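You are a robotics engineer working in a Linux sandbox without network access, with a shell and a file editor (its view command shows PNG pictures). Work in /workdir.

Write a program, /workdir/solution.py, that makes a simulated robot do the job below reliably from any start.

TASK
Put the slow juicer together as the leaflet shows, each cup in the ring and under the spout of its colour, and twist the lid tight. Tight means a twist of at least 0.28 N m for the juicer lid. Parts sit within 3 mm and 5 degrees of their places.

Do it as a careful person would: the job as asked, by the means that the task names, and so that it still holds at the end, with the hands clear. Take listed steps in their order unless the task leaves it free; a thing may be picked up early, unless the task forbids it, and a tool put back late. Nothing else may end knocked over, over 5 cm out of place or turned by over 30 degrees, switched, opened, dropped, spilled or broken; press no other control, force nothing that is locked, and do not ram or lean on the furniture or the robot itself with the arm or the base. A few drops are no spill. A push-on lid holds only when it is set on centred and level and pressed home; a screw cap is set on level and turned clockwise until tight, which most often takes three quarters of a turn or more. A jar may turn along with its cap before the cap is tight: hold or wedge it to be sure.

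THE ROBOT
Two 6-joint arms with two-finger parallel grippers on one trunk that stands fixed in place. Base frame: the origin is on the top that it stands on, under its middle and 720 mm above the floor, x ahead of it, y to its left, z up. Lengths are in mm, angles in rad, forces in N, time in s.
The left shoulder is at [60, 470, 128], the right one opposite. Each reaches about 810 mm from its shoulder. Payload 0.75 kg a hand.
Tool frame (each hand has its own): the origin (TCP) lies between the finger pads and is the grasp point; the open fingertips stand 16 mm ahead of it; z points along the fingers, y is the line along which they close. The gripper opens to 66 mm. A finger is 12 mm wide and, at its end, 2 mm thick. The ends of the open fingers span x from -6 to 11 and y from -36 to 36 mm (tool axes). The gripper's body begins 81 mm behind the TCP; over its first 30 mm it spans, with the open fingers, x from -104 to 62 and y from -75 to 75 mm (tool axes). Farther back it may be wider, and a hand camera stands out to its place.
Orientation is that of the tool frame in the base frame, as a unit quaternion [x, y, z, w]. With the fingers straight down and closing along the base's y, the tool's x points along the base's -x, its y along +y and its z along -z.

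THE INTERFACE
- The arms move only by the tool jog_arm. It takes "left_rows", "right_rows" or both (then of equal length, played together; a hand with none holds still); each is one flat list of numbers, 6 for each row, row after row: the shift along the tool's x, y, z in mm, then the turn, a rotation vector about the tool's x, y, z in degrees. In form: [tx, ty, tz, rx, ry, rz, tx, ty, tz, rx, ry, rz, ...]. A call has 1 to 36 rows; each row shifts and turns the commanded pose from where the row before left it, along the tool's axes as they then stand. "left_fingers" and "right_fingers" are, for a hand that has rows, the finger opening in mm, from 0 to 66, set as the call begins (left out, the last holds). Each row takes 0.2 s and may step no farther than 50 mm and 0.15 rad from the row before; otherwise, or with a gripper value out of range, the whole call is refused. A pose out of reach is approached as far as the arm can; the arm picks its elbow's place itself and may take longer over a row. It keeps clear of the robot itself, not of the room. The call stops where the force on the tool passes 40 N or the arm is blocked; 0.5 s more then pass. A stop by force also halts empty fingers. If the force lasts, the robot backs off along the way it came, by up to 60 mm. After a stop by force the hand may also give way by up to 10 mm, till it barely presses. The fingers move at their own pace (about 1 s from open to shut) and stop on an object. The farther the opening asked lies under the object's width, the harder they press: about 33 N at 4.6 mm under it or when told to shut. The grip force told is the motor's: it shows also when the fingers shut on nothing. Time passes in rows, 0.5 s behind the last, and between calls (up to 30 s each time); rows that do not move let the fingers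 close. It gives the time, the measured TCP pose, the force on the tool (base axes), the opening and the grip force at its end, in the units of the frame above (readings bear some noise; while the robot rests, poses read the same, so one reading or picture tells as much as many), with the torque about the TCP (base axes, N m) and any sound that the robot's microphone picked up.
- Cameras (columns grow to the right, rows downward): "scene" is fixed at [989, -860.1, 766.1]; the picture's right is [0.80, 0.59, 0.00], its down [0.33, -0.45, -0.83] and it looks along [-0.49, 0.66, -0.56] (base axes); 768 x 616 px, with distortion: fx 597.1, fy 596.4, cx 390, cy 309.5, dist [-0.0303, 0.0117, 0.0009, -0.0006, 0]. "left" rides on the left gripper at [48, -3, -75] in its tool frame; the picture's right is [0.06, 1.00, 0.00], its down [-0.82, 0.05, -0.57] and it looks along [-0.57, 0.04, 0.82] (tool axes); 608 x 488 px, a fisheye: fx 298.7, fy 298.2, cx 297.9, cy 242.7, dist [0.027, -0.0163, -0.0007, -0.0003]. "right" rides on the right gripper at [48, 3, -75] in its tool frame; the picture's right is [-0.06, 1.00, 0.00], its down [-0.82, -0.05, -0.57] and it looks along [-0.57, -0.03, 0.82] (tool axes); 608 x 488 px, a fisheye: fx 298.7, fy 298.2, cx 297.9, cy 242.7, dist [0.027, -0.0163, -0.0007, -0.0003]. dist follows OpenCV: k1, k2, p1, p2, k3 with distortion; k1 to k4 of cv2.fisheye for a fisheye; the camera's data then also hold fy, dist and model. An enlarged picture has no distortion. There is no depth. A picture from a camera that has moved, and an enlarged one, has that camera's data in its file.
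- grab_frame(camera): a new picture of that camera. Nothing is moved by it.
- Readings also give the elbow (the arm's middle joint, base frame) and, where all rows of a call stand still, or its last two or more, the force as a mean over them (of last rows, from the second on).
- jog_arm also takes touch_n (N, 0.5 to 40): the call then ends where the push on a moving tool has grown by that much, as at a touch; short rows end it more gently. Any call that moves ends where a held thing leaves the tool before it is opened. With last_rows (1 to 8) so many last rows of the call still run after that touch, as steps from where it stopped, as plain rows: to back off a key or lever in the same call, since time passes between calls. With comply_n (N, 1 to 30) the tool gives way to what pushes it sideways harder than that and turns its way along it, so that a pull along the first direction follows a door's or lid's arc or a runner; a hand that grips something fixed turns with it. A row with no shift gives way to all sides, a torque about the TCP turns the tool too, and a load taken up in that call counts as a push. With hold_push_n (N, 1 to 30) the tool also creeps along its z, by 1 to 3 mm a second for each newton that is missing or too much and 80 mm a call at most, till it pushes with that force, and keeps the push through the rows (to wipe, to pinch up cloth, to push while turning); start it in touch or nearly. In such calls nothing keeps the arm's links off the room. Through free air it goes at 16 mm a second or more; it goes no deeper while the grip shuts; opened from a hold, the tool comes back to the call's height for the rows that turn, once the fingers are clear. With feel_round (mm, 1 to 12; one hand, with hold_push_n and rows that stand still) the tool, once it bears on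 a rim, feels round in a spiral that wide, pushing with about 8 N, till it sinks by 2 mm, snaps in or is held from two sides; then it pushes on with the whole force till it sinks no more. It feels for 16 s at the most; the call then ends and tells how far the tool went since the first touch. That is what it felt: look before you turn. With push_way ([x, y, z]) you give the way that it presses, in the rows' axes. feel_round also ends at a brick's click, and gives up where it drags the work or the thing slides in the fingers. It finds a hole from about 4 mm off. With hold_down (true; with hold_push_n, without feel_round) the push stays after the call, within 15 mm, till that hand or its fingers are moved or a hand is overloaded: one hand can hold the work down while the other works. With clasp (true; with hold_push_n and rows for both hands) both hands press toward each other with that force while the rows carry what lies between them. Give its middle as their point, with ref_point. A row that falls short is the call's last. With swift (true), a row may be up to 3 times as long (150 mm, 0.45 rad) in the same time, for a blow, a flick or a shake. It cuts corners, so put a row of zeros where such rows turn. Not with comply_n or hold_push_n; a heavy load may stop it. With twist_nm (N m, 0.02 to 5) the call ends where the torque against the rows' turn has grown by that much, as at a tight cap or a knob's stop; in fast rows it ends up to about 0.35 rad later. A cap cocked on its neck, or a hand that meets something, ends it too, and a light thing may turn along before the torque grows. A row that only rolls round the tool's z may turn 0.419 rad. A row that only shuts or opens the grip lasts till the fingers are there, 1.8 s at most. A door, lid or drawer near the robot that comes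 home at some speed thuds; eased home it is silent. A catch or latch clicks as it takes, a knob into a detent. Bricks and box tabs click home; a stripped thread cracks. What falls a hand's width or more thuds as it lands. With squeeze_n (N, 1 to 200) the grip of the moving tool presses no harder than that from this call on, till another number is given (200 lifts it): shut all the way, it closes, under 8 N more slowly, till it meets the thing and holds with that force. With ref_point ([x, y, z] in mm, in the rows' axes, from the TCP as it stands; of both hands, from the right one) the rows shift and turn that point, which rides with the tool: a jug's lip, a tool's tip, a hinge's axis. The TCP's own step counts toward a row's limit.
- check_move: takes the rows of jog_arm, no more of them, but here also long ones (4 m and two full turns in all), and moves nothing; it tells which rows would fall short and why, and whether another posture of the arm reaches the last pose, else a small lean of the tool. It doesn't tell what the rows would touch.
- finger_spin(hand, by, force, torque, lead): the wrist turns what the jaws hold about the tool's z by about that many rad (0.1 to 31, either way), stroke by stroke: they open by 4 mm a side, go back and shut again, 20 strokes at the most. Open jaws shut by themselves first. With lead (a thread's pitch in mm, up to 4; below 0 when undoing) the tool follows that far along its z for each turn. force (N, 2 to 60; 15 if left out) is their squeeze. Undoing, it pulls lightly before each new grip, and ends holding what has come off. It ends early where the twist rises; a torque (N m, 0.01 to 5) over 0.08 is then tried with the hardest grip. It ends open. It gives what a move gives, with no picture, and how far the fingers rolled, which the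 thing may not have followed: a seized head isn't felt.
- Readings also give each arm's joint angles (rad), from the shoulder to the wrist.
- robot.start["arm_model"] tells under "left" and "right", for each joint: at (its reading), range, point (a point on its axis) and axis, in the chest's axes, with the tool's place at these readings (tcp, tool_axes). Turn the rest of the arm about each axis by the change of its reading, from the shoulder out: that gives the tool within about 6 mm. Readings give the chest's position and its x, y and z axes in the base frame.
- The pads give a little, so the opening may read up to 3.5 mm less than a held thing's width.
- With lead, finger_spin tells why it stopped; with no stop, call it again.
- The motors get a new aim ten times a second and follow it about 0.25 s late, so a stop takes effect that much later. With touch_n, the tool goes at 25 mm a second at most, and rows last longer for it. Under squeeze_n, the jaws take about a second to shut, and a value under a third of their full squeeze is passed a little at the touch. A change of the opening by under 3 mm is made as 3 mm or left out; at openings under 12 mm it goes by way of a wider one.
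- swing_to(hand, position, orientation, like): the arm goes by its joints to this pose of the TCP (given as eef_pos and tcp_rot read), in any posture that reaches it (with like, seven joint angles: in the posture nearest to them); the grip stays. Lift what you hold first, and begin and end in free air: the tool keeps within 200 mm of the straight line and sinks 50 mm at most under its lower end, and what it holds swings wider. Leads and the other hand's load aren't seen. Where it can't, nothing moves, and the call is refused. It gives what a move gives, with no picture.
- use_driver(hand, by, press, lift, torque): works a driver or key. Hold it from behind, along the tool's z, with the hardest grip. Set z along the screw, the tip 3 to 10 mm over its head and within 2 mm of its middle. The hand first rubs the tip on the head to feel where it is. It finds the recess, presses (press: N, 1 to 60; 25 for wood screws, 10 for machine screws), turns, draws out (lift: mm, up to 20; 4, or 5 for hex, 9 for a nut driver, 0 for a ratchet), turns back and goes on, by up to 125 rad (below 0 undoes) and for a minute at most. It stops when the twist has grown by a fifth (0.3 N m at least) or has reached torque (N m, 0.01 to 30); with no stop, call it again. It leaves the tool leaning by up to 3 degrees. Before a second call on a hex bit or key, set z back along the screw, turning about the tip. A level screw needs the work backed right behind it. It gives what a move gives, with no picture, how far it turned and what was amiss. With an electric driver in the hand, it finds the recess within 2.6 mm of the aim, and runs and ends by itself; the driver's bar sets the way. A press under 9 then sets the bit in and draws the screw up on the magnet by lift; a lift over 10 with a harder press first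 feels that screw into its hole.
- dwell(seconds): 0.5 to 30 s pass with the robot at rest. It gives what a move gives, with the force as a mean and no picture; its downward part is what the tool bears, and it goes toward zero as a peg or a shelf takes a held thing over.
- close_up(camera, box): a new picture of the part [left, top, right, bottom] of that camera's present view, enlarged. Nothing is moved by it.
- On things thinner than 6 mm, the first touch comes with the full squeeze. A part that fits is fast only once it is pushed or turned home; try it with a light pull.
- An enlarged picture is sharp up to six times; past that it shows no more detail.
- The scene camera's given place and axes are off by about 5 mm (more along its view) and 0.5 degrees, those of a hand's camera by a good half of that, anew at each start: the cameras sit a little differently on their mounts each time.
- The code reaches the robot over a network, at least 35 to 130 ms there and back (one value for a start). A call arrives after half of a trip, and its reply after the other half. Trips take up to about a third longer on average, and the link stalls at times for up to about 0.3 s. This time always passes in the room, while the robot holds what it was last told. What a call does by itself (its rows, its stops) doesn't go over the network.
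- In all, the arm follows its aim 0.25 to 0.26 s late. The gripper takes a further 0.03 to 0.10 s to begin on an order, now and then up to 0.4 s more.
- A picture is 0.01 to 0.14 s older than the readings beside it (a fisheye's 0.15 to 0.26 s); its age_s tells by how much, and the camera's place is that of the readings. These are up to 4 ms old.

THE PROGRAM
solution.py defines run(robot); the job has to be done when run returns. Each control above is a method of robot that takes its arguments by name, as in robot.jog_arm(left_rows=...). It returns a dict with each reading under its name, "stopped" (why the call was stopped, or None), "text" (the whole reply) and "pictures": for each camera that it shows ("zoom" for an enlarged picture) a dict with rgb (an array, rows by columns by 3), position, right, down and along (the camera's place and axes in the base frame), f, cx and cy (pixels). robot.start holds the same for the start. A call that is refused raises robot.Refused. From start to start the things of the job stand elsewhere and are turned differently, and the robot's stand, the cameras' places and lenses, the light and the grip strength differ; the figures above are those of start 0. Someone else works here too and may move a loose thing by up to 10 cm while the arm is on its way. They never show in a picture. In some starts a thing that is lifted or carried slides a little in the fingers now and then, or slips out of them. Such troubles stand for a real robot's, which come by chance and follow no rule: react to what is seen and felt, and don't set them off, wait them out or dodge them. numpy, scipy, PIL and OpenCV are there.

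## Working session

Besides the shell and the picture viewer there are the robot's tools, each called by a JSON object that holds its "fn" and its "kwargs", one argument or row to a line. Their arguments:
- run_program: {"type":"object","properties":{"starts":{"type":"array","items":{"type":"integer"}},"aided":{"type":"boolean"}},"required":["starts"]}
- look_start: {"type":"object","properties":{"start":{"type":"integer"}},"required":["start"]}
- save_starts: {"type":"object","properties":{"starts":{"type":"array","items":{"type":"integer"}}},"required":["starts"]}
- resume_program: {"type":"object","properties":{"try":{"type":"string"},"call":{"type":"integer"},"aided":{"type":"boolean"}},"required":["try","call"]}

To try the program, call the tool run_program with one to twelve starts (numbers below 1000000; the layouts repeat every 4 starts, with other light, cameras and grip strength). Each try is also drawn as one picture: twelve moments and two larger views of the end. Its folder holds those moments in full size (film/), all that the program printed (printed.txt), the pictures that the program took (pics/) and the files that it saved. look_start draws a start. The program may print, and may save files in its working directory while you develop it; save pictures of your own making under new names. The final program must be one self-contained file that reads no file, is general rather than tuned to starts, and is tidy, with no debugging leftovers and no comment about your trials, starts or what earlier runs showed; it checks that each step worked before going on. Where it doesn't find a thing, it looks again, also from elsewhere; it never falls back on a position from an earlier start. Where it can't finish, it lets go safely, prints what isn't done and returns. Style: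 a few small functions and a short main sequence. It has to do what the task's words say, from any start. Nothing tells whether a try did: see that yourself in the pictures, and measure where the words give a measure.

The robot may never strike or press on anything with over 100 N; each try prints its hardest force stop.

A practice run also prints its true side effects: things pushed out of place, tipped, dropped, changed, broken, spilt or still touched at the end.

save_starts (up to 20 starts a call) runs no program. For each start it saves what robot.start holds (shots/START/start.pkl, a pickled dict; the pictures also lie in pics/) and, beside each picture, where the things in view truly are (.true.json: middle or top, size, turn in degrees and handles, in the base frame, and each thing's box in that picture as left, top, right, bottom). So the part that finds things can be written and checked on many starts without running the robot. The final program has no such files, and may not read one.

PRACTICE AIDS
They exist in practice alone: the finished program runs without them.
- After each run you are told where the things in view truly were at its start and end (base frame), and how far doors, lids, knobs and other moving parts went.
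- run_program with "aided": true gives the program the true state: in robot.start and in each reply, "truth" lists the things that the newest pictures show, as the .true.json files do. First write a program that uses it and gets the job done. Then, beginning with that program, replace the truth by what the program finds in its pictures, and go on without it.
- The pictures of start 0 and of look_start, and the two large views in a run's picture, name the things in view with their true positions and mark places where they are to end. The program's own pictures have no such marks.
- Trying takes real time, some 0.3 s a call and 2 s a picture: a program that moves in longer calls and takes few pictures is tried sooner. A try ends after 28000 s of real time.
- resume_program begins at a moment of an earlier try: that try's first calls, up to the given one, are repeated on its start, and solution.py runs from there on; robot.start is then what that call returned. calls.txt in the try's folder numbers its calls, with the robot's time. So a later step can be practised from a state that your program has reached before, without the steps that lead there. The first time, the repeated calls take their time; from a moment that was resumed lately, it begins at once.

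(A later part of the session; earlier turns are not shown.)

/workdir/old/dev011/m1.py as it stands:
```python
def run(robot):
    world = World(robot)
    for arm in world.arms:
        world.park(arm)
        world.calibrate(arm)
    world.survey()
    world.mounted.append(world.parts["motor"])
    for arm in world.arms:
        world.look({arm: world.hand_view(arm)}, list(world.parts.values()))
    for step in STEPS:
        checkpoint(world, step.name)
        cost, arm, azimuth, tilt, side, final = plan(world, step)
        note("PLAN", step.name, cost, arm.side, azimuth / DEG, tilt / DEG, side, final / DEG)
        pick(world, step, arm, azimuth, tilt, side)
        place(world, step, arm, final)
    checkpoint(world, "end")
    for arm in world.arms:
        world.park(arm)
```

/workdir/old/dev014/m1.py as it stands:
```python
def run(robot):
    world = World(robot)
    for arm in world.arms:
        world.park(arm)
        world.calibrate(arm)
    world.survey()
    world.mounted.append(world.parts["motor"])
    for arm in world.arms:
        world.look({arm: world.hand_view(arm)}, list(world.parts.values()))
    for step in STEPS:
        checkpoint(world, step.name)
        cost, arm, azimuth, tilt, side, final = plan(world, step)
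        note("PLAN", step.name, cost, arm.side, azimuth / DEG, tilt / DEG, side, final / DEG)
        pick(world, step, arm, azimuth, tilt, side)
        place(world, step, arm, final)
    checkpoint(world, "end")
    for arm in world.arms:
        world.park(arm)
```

```bash
cd /workdir && cat dev/p6*.py dev/p7*.py
```

```text
# ---------------------------------------------------------------- arms

PAD = np.array([3.0, 0.0, 4.0])                                 # middle of the pads, in the tool frame
PLAY = np.array([0.004, 0.012, 0.008, 0.001, 0.001, 0.001])     # how far friction holds each joint back


class Trouble(Exception):
    """A step did not work out."""


def tool_pose(point, azimuth, tilt):
    """Pads at a point and closing level; the fingers lean from straight down towards `azimuth`."""
    return pose(point, azimuth * UP) @ pose(turn=(0, np.pi - tilt, 0)) @ pose(-PAD)


def raised(T, height):
    return pose(height * UP) @ T


def distance(a, b):
    """How far apart two poses are; a degree counts as 5 mm."""
    return max(norm(b[:3, 3] - a[:3, 3]), norm(rotvec(inv(a) @ b)) / DEG * 5)


def eased(count):
    share = np.arange(1, count + 1) / count
    return 0.4 * share + 0.3 * (1 - np.cos(np.pi * share))


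def straight(a, b, pace):
    """Poses from a to b, about `pace` mm apart."""
    turn, shift = rotvec(b @ inv(a)), b[:3, 3] - a[:3, 3]
    return [about(a[:3, 3], s * turn, s * shift) @ a for s in eased(int(distance(a, b) / pace) + 1)]


class Arm:
    """One arm.  `aim` is the commanded pose, `read` the pose that the motors tell, and `tool` the
    true pose as far as the pictures have shown it."""

    def __init__(self, robot, side):
        self.robot, self.side = robot, side
        model = robot.start["arm_model"][side]
        shoulder, elbow, wrist = np.array(model["point"])[[1, 3, 5]]
        self.shoulder = shoulder + robot.start["chest position"]
        self.upper, self.fore = norm(elbow - shoulder), norm(wrist - elbow)
        self.hand = norm(model["tcp"] - wrist)
        ahead = (elbow - shoulder)[:2] @ unit((wrist - shoulder)[:2])
        self.crook = np.arctan2(ahead, (elbow - shoulder)[2]) - model["at"][1]
        self.limits = np.delete(model["range"], 2, axis=0)
        self.held, self.in_hand, self.slack = None, None, np.zeros(6)
        self.matrix, self.pull, self.rest = np.eye(18), np.zeros(18), np.eye(4)
        self.take(robot.start)
        self.aim, self.seen = self.read.copy(), np.eye(4)
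        self.mount = self.camera = inv(self.read) @ View(robot.start["pictures"][side]).T

    def take(self, reply):
        self.width, self.angles = reply[self.side + "_width"], list(reply[self.side + "_joint angles"])
        self.force = np.array(reply[self.side + "_contact_force"])  #DBG
        self.torque = np.array(reply[self.side + "_ft_torque"])
        turn = Rotation.from_quat(reply[self.side + "_tcp_rot"]).as_rotvec()
        self.stand_at(pose(reply[self.side + "_eef_pos"], turn))

    def stand_at(self, read):
        self.read, self.tool = read, read @ self.error(read)
        if self.held:
            self.held.T = self.tool @ self.in_hand

    def flaws(self, T):
        """How the tool would be off at T by a usual error of each joint, its base and its mount."""
        q = self.joints(T)
        moved = [self.forward(q + turn) for turn in np.diag([0.02, 0.02, 0.02, 0.03, 0.03, 0.05])]
        moved += [motion(numbers) @ T for numbers in np.diag([6, 6, 3, 0.3, 0.3, 0.3])]
        moved += [T @ motion(numbers) for numbers in np.diag([2, 2, 2, 1, 1, 1])]
        return np.column_stack([twist(inv(self.forward(q)) @ other) for other in moved])

    def error(self, T):
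        """Where the tool is expected to be, seen from the pose T that the motors tell."""
        return motion(self.flaws(T) @ np.linalg.solve(self.matrix, self.pull)) @ self.rest

    def learn(self, tool):
        """Take in the true pose of the tool, as pictures have shown it."""
        weight = min(distance(self.seen, self.read) / 150, 1) / np.array([2, 2, 2, 0.5, 0.5, 0.5]) ** 2
        flaws, error = self.flaws(self.read), inv(self.read) @ tool
        self.matrix = self.matrix + flaws.T * weight @ flaws
        self.pull = self.pull + flaws.T * weight @ twist(error)
        self.rest = self.rest @ inv(self.error(self.read)) @ error
        self.tool, self.seen = tool, self.read

    @property
    def doubt(self):
        """By how many mm `tool` may be off: it grows with the way gone since the last look."""
        return min(0.5 + 0.025 * distance(self.seen, self.read), 6)

    def forward(self, q):
        waist = Rotation.from_rotvec(q[0] * UP)
        fore = waist * Rotation.from_rotvec((0, q[1] + q[2], 0))
        hand = fore * Rotation.from_euler("ZYZ", q[3:])
        upper = waist * Rotation.from_rotvec((0, q[1] + self.crook, 0))
        reach = upper.apply(self.upper * UP) + fore.apply(self.fore * UP) + hand.apply(self.hand * UP)
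        return pose(self.shoulder + reach, hand.as_rotvec())

    def wrist(self, T):
        return T[:3, 3] - self.hand * T[:3, 2] - self.shoulder

    def joints(self, T):
        """Joint angles for a tool pose; the wrist always bends the same way, so it never flips."""
        wrist = self.wrist(T)
        span = min(norm(wrist), self.upper + self.fore - 0.01)
        rise, bend = (np.arccos(np.clip((a * a + span * span - b * b) / (2 * a * span), -1, 1))
                      for a, b in ((self.upper, self.fore), (self.fore, self.upper)))
        line = np.arctan2(norm(wrist[:2]), wrist[2])
        R = Rotation.from_euler("ZY", (heading(wrist), line + bend)).as_matrix().T @ T[:3, :3]
        return np.array([heading(wrist), line - rise - self.crook, rise + bend + self.crook,
                         heading(R[:, 2]), lean(R), np.arctan2(R[2, 1], -R[2, 0])])

    def strain(self, T):
        """How awkward a tool pose is: 0 if easy, 1 or more at the edge of the reach."""
        q = self.joints(T)
        stretch = (norm(self.wrist(T)) - self.upper - self.fore + 70) / 45
        margin = np.minimum(q - self.limits[:, 0], self.limits[:, 1] - q).min()
        return max(0, stretch) ** 2 + max(0, 1.6 - margin / 0.3) ** 2 + max(0, 2 - q[4] / 0.25) ** 2

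    def reaches(self, T):
        q = self.joints(T)
        return (norm(self.wrist(T)) < self.upper + self.fore - 2
                and (q > self.limits[:, 0]).all() and (q < self.limits[:, 1]).all())

    def slack_after(self, aims):
        """On which side of its play (-1 to 1) each joint is driven after these commanded poses."""
        slack = self.slack
        for turn in np.diff([self.joints(T) for T in [self.aim, *aims]], axis=0):
            slack = np.clip(slack + turn / PLAY, -1, 1)
        return slack

    def play(self, aims, fingers=None, may_stop=False, **options):
        """Run through commanded poses; returns why the arm stopped early, if it may."""
        if not all(map(self.reaches, aims)):
            raise Trouble(f"a place is out of the {self.side} arm's reach")
        if fingers is not None:
            options[self.side + "_fingers"] = float(fingers)
        aims = [T for a, b in zip([self.aim, *aims], aims)
                for T in (straight(a, b, 28) if distance(a, b) > 40 else [b])]
        for first in range(0, len(aims), 36):
            poses = [self.aim, *aims[first:first + 36]]
            rows = np.ravel([twist(inv(a) @ b) for a, b in zip(poses, poses[1:])])
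            reply = self.robot.jog_arm(**{self.side + "_rows": rows.round(4).tolist()}, **options)
            self.take(reply)
            self.slack = self.slack_after(poses) * (not reply["stopped"])
            self.aim = self.read.copy() if reply["stopped"] else poses[-1]
            if reply["stopped"] and not may_stop:
                raise Trouble(reply["stopped"])
            if reply["stopped"]:
                return reply["stopped"]
        return None

    def reset_aim(self):
        """In free air: command a pose outright, since stops and contacts shift the commanded one."""
        self.aim = raised(self.read, 8)
        self.take(self.robot.swing_to(
            hand=self.side, position=self.aim[:3, 3].tolist(), like=self.angles,
            orientation=Rotation.from_matrix(self.aim[:3, :3]).as_quat().tolist()))

    def grip(self, width, **options):
        self.play([self.aim] * 2, width, **options)

    def sweep(self, a, b, pace):
        """Poses from a to b with all joints turning evenly."""
        first = self.joints(a)
        turn = self.joints(b) - first
        coarse = [self.forward(first + s * turn) for s in np.linspace(0, 1, 9)]
        count = 8 * max(distance(p, q) for p, q in zip(coarse, coarse[1:])) / pace
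        return [self.forward(first + s * turn) for s in eased(int(count) + 1)]

    def follow(self, path, **options):
        """Run through true poses of the tool, aiming off for the known errors, sag and friction."""
        q = self.joints(self.read)
        lag, slack, aims = self.joints(self.aim) - q - self.slack * PLAY, self.slack, []
        errors = [self.error(self.read), self.error(path[-1])]
        for share, T in zip(np.arange(1, len(path) + 1) / len(path), path):
            before = q
            q = self.joints(T @ inv(errors[0] @ motion(share * twist(inv(errors[0]) @ errors[1]))))
            slack = np.clip(slack + (q - before) / 0.002, -1, 1)
            aims.append(self.forward(q + lag + slack * PLAY))
        if not all(map(self.reaches, path)):
            raise Trouble(f"a place is out of the {self.side} arm's reach")
        return self.play(aims, **options)

    def miss(self, T, goal, leeway):
        """By how many leeways a tool pose is off, where it matters: at the held part or the pads."""
        point = apply(self.in_hand, self.held.shape.fit_height * UP) if self.held else PAD
        return np.r_[apply(T, point) - apply(goal, point), rotvec(T @ inv(goal)) / DEG] / leeway

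    def steer(self, goal, leeway, pace=4):
        """One short move towards a true pose.  The big joints jerk, above all when they turn back,
        so each is left alone if the others can do the job within the leeway."""
        q, error = self.joints(self.read), self.error(goal)

        def miss(turn):
            return self.miss(self.forward(q + turn) @ error, goal, leeway)

        slopes = np.column_stack([miss(turn) - miss(0) for turn in np.eye(6) * 1e-4]) / 1e-4
        options = []
        for big in product((0, 1), repeat=3):
            used, turn = np.r_[big, 1, 1, 1], np.zeros(6)
            for _ in range(2):
                turn -= np.linalg.solve((slopes * used).T @ (slopes * used) + 400 * np.eye(6),
                                        (slopes * used).T @ miss(turn))
            cross = used * (np.sign(turn) - self.slack) * PLAY
            jerk = norm(slopes.T) * (0.0015 * used + 0.2 * abs(cross))
            options.append((norm(miss(turn)) ** 2 + norm(jerk) ** 2, turn, cross))
        _, turn, cross = min(options, key=lambda option: option[0])
        start, count = self.joints(self.aim), int(distance(self.tool, goal) / pace) + 1
        self.play([self.forward(start + cross + share * turn) for share in np.arange(1, count + 1) / count])
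        note("      steer", turn * 1e3, cross[:3] * 1e3, self.miss(self.tool, goal, 1), self.force)  #DBG

    def is_at(self, goal, leeway):
        miss = self.miss(self.tool, goal, leeway)
        return max(norm(miss[:2]), abs(miss[2]), norm(miss[3:]) / 2) < 1

    def go(self, goal, leeway, pace=6):
        """Go straight to a true pose and steer till the tool is there, within the leeway."""
        if distance(self.tool, goal) > 20:
            self.follow(straight(self.tool, goal, pace))
        for _ in range(5):
            if not self.is_at(goal, leeway):
                self.steer(goal, leeway)


# ---------------------------------------------------------------- keeping track of the room

WORK_AREA = ((230, 730), (-640, 640))
GOOD = 0.6                                                      # a match that bears a fit out


def outline(body):
    """Points that enclose a part."""
    rings = [ring(r, z) for r, top in body.shape.bulk for z in (0, top)]
    return apply(body.T, np.concatenate([*rings, body.shape.points[::6]]))


def hand_points(width):
    """Points all over a gripper (tool frame)."""
    return np.concatenate([((block[:, None] + block) / 2)[np.triu_indices(len(block))][::3]
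                           for block in gripper_blocks(width)] + gripper_blocks(width))


def best(matches, axis=None):
    """The best of the matches, leaving out what was not in sight."""
    return np.fmax.reduce(matches, axis=axis)


class World:
    """The arms, the parts and the scene camera, in one frame that the pictures keep true.

    Where a camera is to be named, an arm stands for its hand's camera and None for the scene's."""

    def __init__(self, robot):
        self.robot, self.parts, self.stack = robot, {}, []
        self.arms = [Arm(robot, side) for side in ("left", "right")]
        self.lenses = {arm: View(robot.start["pictures"][arm.side]) for arm in self.arms}
        self.scene = self.lenses[None] = View(robot.start["pictures"]["scene"])

    def other(self, arm):
        return self.arms[arm is self.arms[0]]

    def view(self, arm, points=None):
        """A new picture: all that a camera sees, or the points enlarged."""
        name, lens = arm.side if arm else "scene", self.lenses[arm]
        if points is None:
            view = View(self.robot.grab_frame(camera=name)["pictures"][name])
        else:
            lens.T = arm.tool @ arm.camera if arm else lens.T
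            pixels = lens.project(points)
            low, high = pixels.min(0), pixels.max(0)
            spare = 15 * lens.focal[0] / norm(points.mean(0) - lens.T[:3, 3])
            half = lens.size * np.clip((((high - low) / 2 + spare) / lens.size).max(), 1 / 12, 0.499)
            middle = np.clip((low + high) / 2, half, lens.size - half)
            corners = [int(value) for value in (*(middle - half), *(middle + half))]
            view = View(self.robot.close_up(camera=name, box=corners)["pictures"]["zoom"])
        if arm:
            arm.stand_at(view.T @ inv(arm.mount))
        view.T = arm.tool @ arm.camera if arm else lens.T
        return view

    def gripper(self, arm):
        shape = Shape()
        for corners in gripper_blocks(arm.width):
            shape.block(corners)
        return Body(shape, arm.tool)

    def besides(self, *bodies):
        return [part for part in self.parts.values() if part not in bodies]

    def hiding(self, *bodies):
        """Everything that may hide the bodies."""
        return self.besides(*bodies) + [self.gripper(arm) for arm in self.arms]

    def calibrate(self, arm):
        """Learn where the hand's camera sits, from the open fingers in its picture."""
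        view = self.view(arm)
        fingers = Body(finger_edges(arm.width), arm.tool)
        free = Freedom([view], view.T[:3, 3], 3.5, 0.2)
        match = fit([view], [fingers], [], [free], 14, 2)[0, 0]
        note("mount", arm.side, match, free.moved * free.spread)  #DBG
        if match > GOOD:
            arm.camera = inv(fingers.T) @ view.T

    def look(self, views, bodies, loose=(), key=()):
        """Fit the hands' poses to the views (a dict by camera), and with them those of the `loose`
        groups: (members, pivot, mm, degrees).  Tells whether the first body (or most of the `key`
        ones) was borne out; if not, nothing is changed."""
        hands = {arm: self.gripper(arm) for arm in self.arms}
        others, pictures = self.besides(*bodies) + list(hands.values()), list(views.values())
        riders = {arm: [views[arm], hands[arm], *filter(None, [arm.held])] for arm in views if arm}
        before = {thing: thing.T for thing in [*pictures, *bodies, *others]}
        for wide in (1, 2):
            rides = [Freedom(members, apply(arm.tool, -40 * UP), wide * arm.doubt, wide * arm.doubt / 3)
                     for arm, members in riders.items()]
            for ride in rides:
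                if ride.spread[0] > 1.2:
                    fit(pictures, bodies, others, [ride], min(7 * ride.spread[0], 60), 2 * wide - 1)
            if wide > 1 and loose:
                members, pivot, shift, turn = loose[0]
                fit(pictures, bodies, others, [Freedom(members, pivot, 4 * shift, 4 * turn)], 35, 3)
            freedoms = [Freedom(*group) for group in loose]
            match = fit(pictures, bodies, others, rides + freedoms, 7)
            clear = [m > GOOD for m in best(match, 0)[:max(len(key), 1)] if not np.isnan(m)]
            good = 2 * sum(clear) > len(clear) and not (best(match, 1) < GOOD - 0.1).any()
            show(self, views, bodies, others, match, rides, freedoms, good)  #DBG
            if good:
                for arm in riders:
                    arm.learn(hands[arm].T)
                    arm.in_hand = inv(arm.tool) @ arm.held.T if arm.held else None
                return True
            for thing, T in before.items():
                thing.T = T
        return False

    def take_bearings(self, arm):
        """Learn where a hand is from all the parts that its camera sees."""
        view, parts = self.view(arm), self.besides(self.other(arm).held)
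        parts.sort(key=lambda part: -len(visible_edges(view, part, self.hiding())[0]))
        return self.look({arm: view}, parts, key=parts)

    def confirm(self, name, T, arm=None):
        """Fit a part near an upright pose in an enlarged picture; returns match, body and view."""
        body = Body(SHAPES[name], T, name)
        view, others = self.view(arm, outline(body)), self.hiding(self.parts.get(name))
        free = Freedom([body], T[:3, 3], (5, 5, 6), (0, 0, 3 * body.shape.handed))
        match = np.nan_to_num(fit([view], [body], others, [free], 12)[0, 0])
        former = self.parts.get(name, body).T
        body.T = max(both_ways(body.T), key=lambda T: colour_score(view, Body(body.shape, T), others)
                     + 0.2 * T[:3, 0] @ former[:3, 0])
        wrong_colour = colour_score(view, body, others) < -0.1 and not body.shape.handed
        show(self, {arm: view}, [body], others, np.array([[match]]), [], [], not wrong_colour)  #DBG
        return 0 if wrong_colour else match, body, view

    def search_for(self, name, view, arm=None):
        """The part and its enlarged picture, from the best place in a view that bears it out."""
        found = (GOOD - 0.05, None, None)
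        for T in candidates(view, name, WORK_AREA, floor(name), 6):
            if all(norm((T - other.T)[:2, 3]) > SHAPES[name].radius + other.shape.radius - 15
                   for other in self.besides(self.parts.get(name))):
                found = max(found, self.confirm(name, T, arm), key=lambda option: option[0])
            if found[0] > GOOD + 0.08:
                break
        return found[1:]

    def survey(self):
        """Find the parts; their known sizes and heights then set the scene camera right."""
        whole, views = self.view(None), []
        for name in SHAPES:
            part, view = self.search_for(name, whole)
            if part:
                self.parts[name] = part
                views.append(view)
        parts = list(self.parts.values())
        if len(parts) < 3:
            raise Trouble("the parts were not found")
        rise = np.median([floor(part.name) - part.T[2, 3] for part in parts])
        for thing in [self.scene, *views, *parts]:
            thing.T = raised(thing.T, rise)
        for part in parts:
            part.T = grounded(part, self.scene)
        freedoms = [Freedom([part], part.T[:3, 3], (3, 3, 0), (0, 0, part.shape.handed)) for part in parts]
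        freedoms.append(Freedom([self.scene, *views], self.scene.T[:3, 3], 5, 0.5))
        fit(views, parts, self.hiding(*parts), freedoms, 2)

    def find(self, name):
        """Look for a part all over the table: from the scene camera, then from each hand."""
        for arm in self.arms:
            if not arm.held:
                self.park(arm)
        part, view = self.search_for(name, self.view(None))
        for offset in ((0, 0, 0), (60, 0, 90), (-20, -150, 60)):
            for arm in self.arms:
                if not part and not arm.held:
                    self.park(arm, offset)
                    self.take_bearings(arm)
                    part, view = self.search_for(name, self.view(arm), arm)
        if not part:
            raise Trouble(f"the {name} was not found")
        self.parts.setdefault(name, part).T = grounded(part, view)

    def review(self, name):
        """See that a standing part is still where it was; if not, find it again."""
        part = self.parts.get(name)
        match, seen, view = self.confirm(name, part.T) if part else (0, None, None)
        if match < GOOD:
            self.find(name)
        elif distance(part.T, grounded(seen, view)) > 6:
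            part.T = grounded(seen, view)

    def clearance(self, points, ignore=()):
        """The least gap between the points and the table, the parts and the leaflet's stand."""
        x, y, z = points.T
        gaps = [z - BOARD_Z, np.maximum(abs(y) - 240, np.maximum(z - 270, (x + 0.7 * z - 300) / 1.2))]
        for part in self.besides(*ignore):
            p = apply(inv(part.T), points)
            gaps += [np.maximum(norm(p[:, :2]) - r, p[:, 2] - top) for r, top in part.shape.bulk]
        return np.min(gaps)

    def travel(self, arm, goal):
        """Take a hand to a pose, rising first as far as it has to to pass over everything."""
        points, routes = hand_points(arm.width), []
        if arm.held:
            points = np.r_[points, apply(inv(arm.tool), outline(arm.held))]
        if norm(rotvec(inv(arm.aim) @ arm.read)) > 3 * DEG:
            arm.reset_aim()
        if distance(arm.tool, goal) < 25:
            return
        low, high = sorted([arm.tool[2, 3], goal[2, 3]])
        for level in np.arange(low, high + 200, 20):
            a, b = (raised(T, max(0, level - T[2, 3])) for T in (arm.tool, goal))
            if arm.strain(a) < 9 and arm.strain(b) < 2.5 or not routes:
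                gap = min(self.clearance(apply(T, points), [arm.held]) for T in [a, *arm.sweep(a, b, 30)])
                routes.append((min(gap, 28), -level, a, b))
                if gap >= 28:
                    break
        gap, _, a, b = max(routes, key=lambda route: route[:2])
        note("travel", arm.side, "gap", gap, "up", a[2, 3] - arm.tool[2, 3], b[2, 3] - goal[2, 3], "q", arm.joints(goal), arm.strain(goal))  #DBG
        if gap < 0:
            raise Trouble(f"the {arm.side} hand has no clear way")
        pace, near = 18 if arm.held else 28, arm.forward(0.25 * arm.joints(a) + 0.75 * arm.joints(b))
        arm.follow(straight(arm.tool, a, pace) + arm.sweep(a, near, pace))
        arm.follow(arm.sweep(arm.tool, b, pace) + straight(b, goal, pace))
        note("  arrived", arm.miss(arm.tool, goal, 1))  #DBG

    def park(self, arm, offset=(0, 0, 0)):
        """Put a hand out of the way, looking at the table; the offset's y counts outwards."""
        shift = np.array([250, 0, 200]) + np.multiply(offset, [1, np.sign(arm.shoulder[1]), 1])
        self.travel(arm, tool_pose(arm.shoulder + shift, heading(shift), 10 * DEG))


def floor(name):
    return 0 if name == "motor" else BOARD_Z


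def grounded(part, view):
    """The part's pose, moved along the view's ray till it stands on its floor."""
    ray = part.T[:3, 3] - view.T[:3, 3]
    return pose(ray * (floor(part.name) - part.T[2, 3]) / ray[2]) @ part.T
```

```bash
cd /workdir && cat dev/p8*.py dev/m1.py
```

```text
# ---------------------------------------------------------------- the job

ROUGH = np.array([2.5, 2.5, 4, 1.5, 1.5, 1.5])                  # leeways: mm and degrees
FINE = np.array([1.0, 1.0, 2, 0.7, 0.7, 0.5])
STROKE = 60 * DEG                                               # one turn of the hand at the lid
LID_TRAVEL = 4.0                                                # how far the thread draws the lid down


@dataclass
class Step:
    """How a part goes on.  Heights are those of the part over its seat."""
    name: str
    base: str               # the part that it sits on
    seat: tuple             # where, in that one's frame
    hold: tuple             # radius and height at which the pads take it
    width: float            # how wide it is there
    opening: float
    tilts: tuple            # how far the hand may lean (degrees), the best first
    heights: tuple          # where it is lined up; it is brought in at the first
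    gate: float             # where its tightest fit begins
    deep: float             # below this it is in and may be let go
    stop: float = 0         # it is lowered no farther than this
    dip: float = 0          # it enters with one edge first, leaning by this many degrees ...
    bias: float = 0         # ... and shifted by this much away from that edge
    feel: float = 0         # it is turned through this many degrees till it takes


STEPS = [
    Step("juice cup", "motor", (-RING_X, 0, 11.3), (0, 70), 54, 66, (30, 40, 50), (45, 15), 6, 3),
    Step("pulp cup", "motor", (RING_X, 0, 11.3), (0, 70), 54, 66, (30, 40, 50), (45, 15), 6, 3),
    Step("drum", "motor", (0, 0, 124.1), (60.4, 74), 3, 28, (45, 52, 60), (80, 58, 18), 9.6, 2.5),
    Step("strainer", "drum", (0, 0, 4), (54.5, 80), 7, 26, (55, 62), (110, 92, 25), 15, 12.5,
         stop=10.5, dip=3, bias=1.5),
    Step("auger", "motor", (0, 0, 139), (0, 78), 17, 50, (45, 50, 55), (100, 82, 43), 33, 6, feel=60),
    Step("lid", "drum", (0, 0, 78), (0, 64), 47, 66, (60, 70), (52, 16), 7, 3, dip=2, bias=-1.5),
    Step("pusher", "lid", (0, 0, 32), (0, 78), 30, 60, (65, 72, 80), (85, 62), 53, 35, dip=4, bias=1.2),
]


@dataclass
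class Grasp:
    """The hand points towards `azimuth`, leaning by `tilt`; it takes a rim on its left (`side` 1)
    or its right (-1)."""
    step: Step
    azimuth: float
    tilt: float
    side: int

    def ahead(self):
        return np.array([np.cos(self.azimuth), np.sin(self.azimuth), 0])

    def across(self):
        return self.side * np.cross(UP, self.ahead())

    def on(self, T, back=0):
        """The tool's pose on a part at T, or `back` mm away from it on the way in or out."""
        radius, height = self.step.hold
        tool = tool_pose(apply(T, height * UP) + radius * self.across(), self.azimuth, self.tilt)
        return pose(back * (0.7 * UP - 0.3 * self.ahead() if radius else -tool[:3, 2])) @ tool

    def turned(self, angle):
        return replace(self, azimuth=self.azimuth + angle)


def seat_pose(world, step, height=0):
    base = world.parts[step.base].T
    return pose(apply(base, step.seat) + height * UP, heading(base[:, 0]) * UP)


def off_seat(world, step):
    """How a part lies against its seat: mm sideways, mm up, degrees of lean or of wrong turn."""
    part = world.parts[step.name]
    T = inv(seat_pose(world, step)) @ part.T
    angle = norm(rotvec(T)) if part.shape.handed else lean(T)
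    return norm(apply(T, part.shape.fit_height * UP)[:2]), T[2, 3], angle / DEG


def grasp_cost(world, arm, grasp, T, rise):
    """How awkward and how cramped it is to hold a part at T and `rise` mm higher."""
    tools = [grasp.on(T), grasp.on(T, 70)]
    points = np.concatenate([apply(tool, hand_points(grasp.step.opening)) for tool in tools])
    gap = world.clearance(points, [world.parts[grasp.step.name], *world.stack[1:]])
    skew = wrap(grasp.azimuth - heading(T[:3, 3] - arm.shoulder))
    return (arm.strain(tools[0]) + arm.strain(raised(tools[0], rise))
            + max(0, 2 - gap / 12) ** 2 + 0.3 * skew ** 2)


def plan(world, step):
    """The arm for a step, with its best grasps where the part stands and where it goes."""
    part, seat, options = world.parts[step.name], seat_pose(world, step), []
    arm = min(world.arms, key=lambda arm: norm(part.T[:3, 3] - arm.shoulder))
    picks, puts = (heading(T[:3, 3] - arm.shoulder) + np.arange(-70, 71, 10) * DEG for T in (part.T, seat))
    if part.shape.handed:
        puts = picks + wrap(heading(seat[:, 0]) - heading(part.T[:, 0]))
    for tilt, side in product(np.array(step.tilts) * DEG, (1, -1) if step.hold[0] else (1,)):
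        takes, gives = ([Grasp(step, azimuth, tilt, side) for azimuth in ways] for ways in (picks, puts))
        costs = np.add.outer([grasp_cost(world, arm, g, part.T, 100) for g in takes],
                             [max(grasp_cost(world, arm, g.turned(turn * DEG), seat, step.heights[0])
                                  for turn in {0, -step.feel}) for g in gives])
        costs += 0.2 * np.subtract.outer([arm.joints(g.on(part.T))[3] for g in takes],
                                         [arm.joints(g.on(seat))[3] for g in gives]) ** 2
        costs += 1e6 * part.shape.handed * (1 - np.eye(len(picks)))
        i, j = np.unravel_index(costs.argmin(), costs.shape)
        options.append((costs[i, j] + 0.5 * tilt, takes[i], gives[j]))
    cost, take, give = min(options, key=lambda option: option[0])
    note("PLAN", step.name, cost, arm.side, take.azimuth / DEG, give.azimuth / DEG, take.tilt / DEG, take.side)  #DBG
    return arm, take, give


def look_at_part(world, arm, part):
    """Measure a hand and the part that it is about to take, or has just taken, against each other."""
    views = {None: world.view(None, outline(part)), arm: world.view(arm)}
    tilt = 0 if is_on_table(part) else 1
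    loose = ([part], apply(arm.tool, PAD), 2, 3) if arm.held else (
        [part], part.T[:3, 3], np.array([2, 2, 1]), np.array([tilt, tilt, part.shape.handed]))
    if not world.look(views, [part, *world.besides(part)], [loose, ([views[None]], part.T[:3, 3], 1, 0)]):
        raise Trouble(f"the {part.name} is not where it should be")


def look_at_seat(world, arm, step, rocking=False):
    """Measure a part against what it goes on, in all the cameras that can see it.  `rocking` allows
    for the whole stack leaning on the motor."""
    part, helper, stack = world.parts[step.name], world.other(arm), world.stack
    around = np.r_[outline(part), outline(Body(part.shape, seat_pose(world, step, -25)))]
    views = {None: world.view(None, around)}
    if not step.seat[0]:
        views[helper] = world.view(helper, around)
    views[arm] = world.view(arm)
    loose = [([part], apply(arm.tool, PAD) if arm.held else part.T[:3, 3], 1.2, 1.5),
             ([views[None]], part.T[:3, 3], 1, 0)]
    if stack[1:]:
        loose.append((stack[1:], stack[1].T[:3, 3], np.array([0.4, 0.4, 0.1]), 0.15))
    if rocking:
        loose.insert(0, (stack[1:], stack[1].T[:3, 3], 0.7, np.array([1, 1, 0.3])))
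    seen = world.look(views, [part, *(p for p in world.besides(part) if is_near(p, stack[0]))], loose)
    note("  OFF", step.name, np.array(off_seat(world, step)), (part.T - seat_pose(world, step))[:2, 3])  #DBG
    return seen


def is_on_table(part):
    return part.T[2, 3] < 3 * BOARD_Z


def is_near(a, b):
    return norm((a.T - b.T)[:2, 3]) < 150


def approach(world, arm, grasp):
    """Bring the open hand before its part, and see that the part is still there."""
    part = world.parts[grasp.step.name]
    arm.grip(grasp.step.opening)
    world.travel(arm, raised(grasp.on(part.T, 65), 45 * is_on_table(part)))
    look_at_part(world, arm, part)
    arm.go(grasp.on(part.T, 65), ROUGH)


def take_hold(world, arm, grasp):
    """Bring the open fingers round the part under the cameras, and shut them."""
    part = world.parts[grasp.step.name]
    for _ in range(3):
        look_at_part(world, arm, part)
        if arm.is_at(grasp.on(part.T), 2 * FINE):
            break
        arm.go(grasp.on(part.T), 1.5 * FINE)
    note("grasp miss", arm.miss(arm.tool, grasp.on(part.T), 1))  #DBG
    arm.grip(0)
    note("width", arm.width)  #DBG
    if not holds(arm, grasp.step):
        raise Trouble(f"the fingers missed the {part.name}")


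def holds(arm, step):
    return -2 < (arm.width - step.width) / (1 + step.width / 25) < 3


def pick(world, arm, grasp):
    part = world.parts[grasp.step.name]
    approach(world, arm, grasp)
    take_hold(world, arm, grasp)
    arm.held, arm.in_hand = part, inv(arm.tool) @ part.T
    arm.follow(straight(arm.tool, raised(arm.tool, 30), 5))
    look_at_part(world, arm, part)


def watch(world, arm):
    """Put a free hand where its camera has a clear view of the top of the motor."""
    grasp = Grasp(STEPS[-1], heading(world.stack[0].T[:3, 3] - arm.shoulder), 50 * DEG, 1)
    place = apply(world.stack[0].T, 320 * UP) - 175 * grasp.ahead()
    arm.grip(66)
    world.travel(arm, tool_pose(place, grasp.azimuth, grasp.tilt))
    if arm.doubt > 2:
        world.take_bearings(arm)


def over_seat(world, arm, grasp, height):
    """The tool's pose that holds its part `height` mm over the seat.

    A tight part comes leaning and a little aside, so that its low edge enters freely and guides
    the rest; it is centred and then set level as it passes its gate."""
    step, seat = grasp.step, seat_pose(world, grasp.step, height)
    tool = seat @ inv(arm.in_hand)
    turn = 0 if arm.held.shape.handed else grasp.azimuth - heading(tool[:, 2])
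    dip = np.interp(height - step.gate, (-6, -2), (0, step.dip * DEG))
    bias = np.interp(height - step.gate, (-1, 2), (0, step.bias))
    return (about(apply(seat, arm.held.shape.fit_height * UP), dip * grasp.side * grasp.ahead(),
                  bias * grasp.across()) @ about(seat[:3, 3], turn * UP) @ tool)


def leeway_for(part, leeway):
    return leeway * [1, 1, 1, 1, 1, 1 if part.shape.handed else 6]


def line_up(world, arm, grasp, height):
    """Bring the held part to a height over its seat and see that it is there."""
    leeway = leeway_for(arm.held, FINE if height == grasp.step.heights[-1] else ROUGH / 1.5)
    leeway[2] = 4
    for _ in range(3):
        arm.go(over_seat(world, arm, grasp, height), leeway)
        if arm.doubt > 1.2 and not look_at_seat(world, arm, grasp.step):
            raise Trouble(f"the {grasp.step.name} was lost from sight")
        if arm.is_at(over_seat(world, arm, grasp, height), 1.3 * leeway):
            return


def lower(world, arm, grasp):
    """Let the held part down in small steps.  Where it bears on something, it is pressed only
    lightly, looked at and eased about.  Tells whether it went in."""
    step, leeway = grasp.step, leeway_for(arm.held, FINE * [1, 1, 0.5, 1, 1, 1])
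    pressed, stalls = 0, 0
    for _ in range(70):
        height, stalled = off_seat(world, step)[1], pressed > 7
        note("   lower", height, pressed)  #DBG
        if stalled or height < step.stop:
            if not look_at_seat(world, arm, step):
                return False
            height, stalls = off_seat(world, step)[1], stalls + 1
            if height < step.deep and (height < step.stop + 3 or stalls > 2):
                return True
            if stalls > 4 + step.feel / 5:
                return False
            pressed -= 1
        drop = 0 if stalled else 2.5 if abs(height - step.gate) < 9 or height < 8 else 6
        goal, before = over_seat(world, arm, grasp, height - drop), arm.tool[2, 3]
        if stalled and step.feel and height > step.gate - 10:
            grasp = grasp.turned(-5 * DEG)
        elif stalled and stalls > 1:
            way = np.array([np.cos(2.4 * stalls), np.sin(2.4 * stalls), 0])
            goal = about(arm.held.T[:3, 3], (-1) ** stalls * DEG * UP, 1.2 * way) @ goal
        arm.steer(goal, leeway)
        sunk = before - arm.tool[2, 3]
        pressed = max(0, pressed + drop - sunk) * (0.5 if sunk > 1.5 else 1)
    return False


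def let_go(world, arm, grasp):
    """Take the push off, open the fingers and back away the way they came."""
    arm.play(straight(arm.aim, raised(arm.aim, 5), 3))
    arm.held = None
    arm.grip(grasp.step.opening)
    back_off(arm, grasp)


def back_off(arm, grasp):
    grasp = replace(grasp, azimuth=heading(arm.tool[:, 2]))
    away = (grasp.on(pose(), 70) - grasp.on(pose()))[:3, 3]
    arm.follow(straight(arm.tool, pose(away) @ arm.tool, 7))


def is_seated(world, arm, step):
    """Look whether a part that was let go sits in its place."""
    part = world.parts[step.name]
    left_at = part.T
    for T in (seat_pose(world, step), left_at):
        part.T = T
        if look_at_seat(world, arm, step):
            return (np.abs(off_seat(world, step)) < (2.9, 3, 2.5)).all()
    return False


def place(world, arm, grasp):
    step = grasp.step
    outward = pose(world.stack[0].T[:3, 0] * np.sign(step.seat[0]) * 20)
    world.travel(arm, outward @ over_seat(world, arm, grasp, step.heights[0]))
    if not look_at_seat(world, arm, step):
        raise Trouble(f"the {step.name} was lost from sight")
    arm.go(over_seat(world, arm, grasp, step.heights[0] - 8), ROUGH)
    for height in step.heights[1:-1]:
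        line_up(world, arm, grasp, height)
    for _ in range(3):
        line_up(world, arm, grasp, step.heights[-1])
        checkpoint(world, "lined up " + step.name, arm=arm.side, grasp=vars(grasp) | {"step": step.name})  #DBG
        if lower(world, arm, grasp):
            return let_go(world, arm, grasp)
        arm.follow(straight(arm.tool, raised(arm.tool, step.heights[-1] + 12 - off_seat(world, step)[1]), 5))
    raise Trouble(f"the {step.name} did not go in")


def put_back(world, arm, grasp, home):
    """Stand a held part where it came from."""
    tool = home @ inv(arm.in_hand)
    tool = about(home[:3, 3], (grasp.azimuth - heading(tool[:, 2])) * UP) @ tool
    world.travel(arm, raised(tool, 40))
    world.take_bearings(arm)
    arm.go(raised(tool, 15), ROUGH)
    arm.follow(straight(arm.tool, raised(tool, -8), 3))
    let_go(world, arm, grasp)


def recover(world, arm, grasp, home):
    """After trouble: get the hand empty and out of the way."""
    if arm.held and holds(arm, grasp.step):
        put_back(world, arm, grasp, home)
    elif arm.held or arm.width < grasp.step.opening - 2 or world.clearance(apply(arm.tool, [PAD])) < 20:
        let_go(world, arm, grasp)
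    world.park(arm)
    world.take_bearings(arm)


def mount(world, step):
    """Put a part in its place, in several attempts if need be."""
    checkpoint(world, step.name)  #DBG
    for _ in range(5):
        world.review(step.name)
        home = world.parts[step.name].T
        arm, take, give = plan(world, step)
        try:
            if not step.seat[0]:
                watch(world, world.other(arm))
            pick(world, arm, take)
            place(world, arm, give)
            if not is_seated(world, arm, step):
                raise Trouble(f"the {step.name} does not sit in its place")
            world.stack += [world.parts[step.name]] * (not step.seat[0])
            return
        except Trouble as trouble:
            print("trying again:", trouble)
            note("TROUBLE", trouble)  #DBG
            checkpoint(world, "trouble", arm=arm.side, home=home, grasp=vars(take) | {"step": step.name})  #DBG
            recover(world, arm, take, home)
    raise Trouble(f"the {step.name} could not be put in its place")


def plan_twist(world, step):
    """The arm and the grasp from which the lid is turned through a stroke most easily."""
    lid, options = world.parts[step.name], []
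    for arm, tilt in product(world.arms, np.arange(50, 71, 5) * DEG):
        grasp = Grasp(step, heading(lid.T[:3, 3] - arm.shoulder) + STROKE / 2, tilt, 1)
        cost = max(arm.strain(grasp.turned(-turn).on(lid.T, back))
                   for turn in np.linspace(0, STROKE, 5) for back in (0, 65))
        options.append((cost + tilt, arm, grasp))
    return min(options, key=lambda option: option[0])[1:]


def turn_lid(world, arm, grasp, torque):
    """One clockwise stroke about the motor's axis, pressing lightly; tells whether the twist rose."""
    lid = world.parts[grasp.step.name].T
    axis = np.r_[world.stack[0].T[:2, 3], lid[2, 3]]
    upright = about(lid[:3, 3], np.cross(lid[:3, 2], UP), axis - lid[:3, 3]) @ arm.tool
    arm.follow(straight(arm.tool, raised(upright, -3), 2))
    path = [about(axis, -turn * UP) @ raised(upright, -4) for turn in np.linspace(0, STROKE, 31)[1:]]
    stopped = arm.follow(path, may_stop=True, twist_nm=torque)
    note("stroke", stopped, arm.miss(arm.tool, path[-1], 1))  #DBG
    arm.grip(grasp.step.opening)
    return "torque grew" in (stopped or "")


def is_screwed_down(world, arm, step):
    """Look whether the lid has gone down its thread, with the drum still flat on the motor."""
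    seen = look_at_seat(world, arm, step, rocking=True)
    aside, height, angle = off_seat(world, step)
    return seen and aside < 2 and height < -LID_TRAVEL + 1.5 and max(angle, lean(world.stack[1].T) / DEG) < 1.5


def tighten(world, step):
    """Twist the lid by its chute, stroke by stroke, till the twist has risen past the mark."""
    checkpoint(world, "twist")  #DBG
    lid = world.parts[step.name]
    arm, grasp = plan_twist(world, step)
    watch(world, world.other(arm))
    arm.reset_aim()
    approach(world, arm, grasp)
    for torque in [0.45] * 7 + [0.32] * 5:
        take_hold(world, arm, grasp)
        stopped = turn_lid(world, arm, grasp, torque)
        if is_screwed_down(world, arm, step) and stopped:
            return back_off(arm, grasp)
        turned = wrap(heading(arm.tool[:, 2]) - grasp.azimuth)
        arm.follow([grasp.turned(share * turned).on(lid.T) for share in 1 - eased(15)])
    back_off(arm, grasp)
    raise Trouble("the lid did not come tight")


def get_ready(world):
    for arm in world.arms:
        world.park(arm)
        world.calibrate(arm)
    world.survey()
    for arm in world.arms:
        world.take_bearings(arm)
    for name in SHAPES:
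        if name not in world.parts:
            world.find(name)
    world.stack.append(world.parts["motor"])


def run(robot):
    world = World(robot)
    get_ready(world)
    for step in STEPS:
        mount(world, step)
        if step.name == "lid":
            tighten(world, step)
    for arm in world.arms:
        world.park(arm)
    print("done")
```

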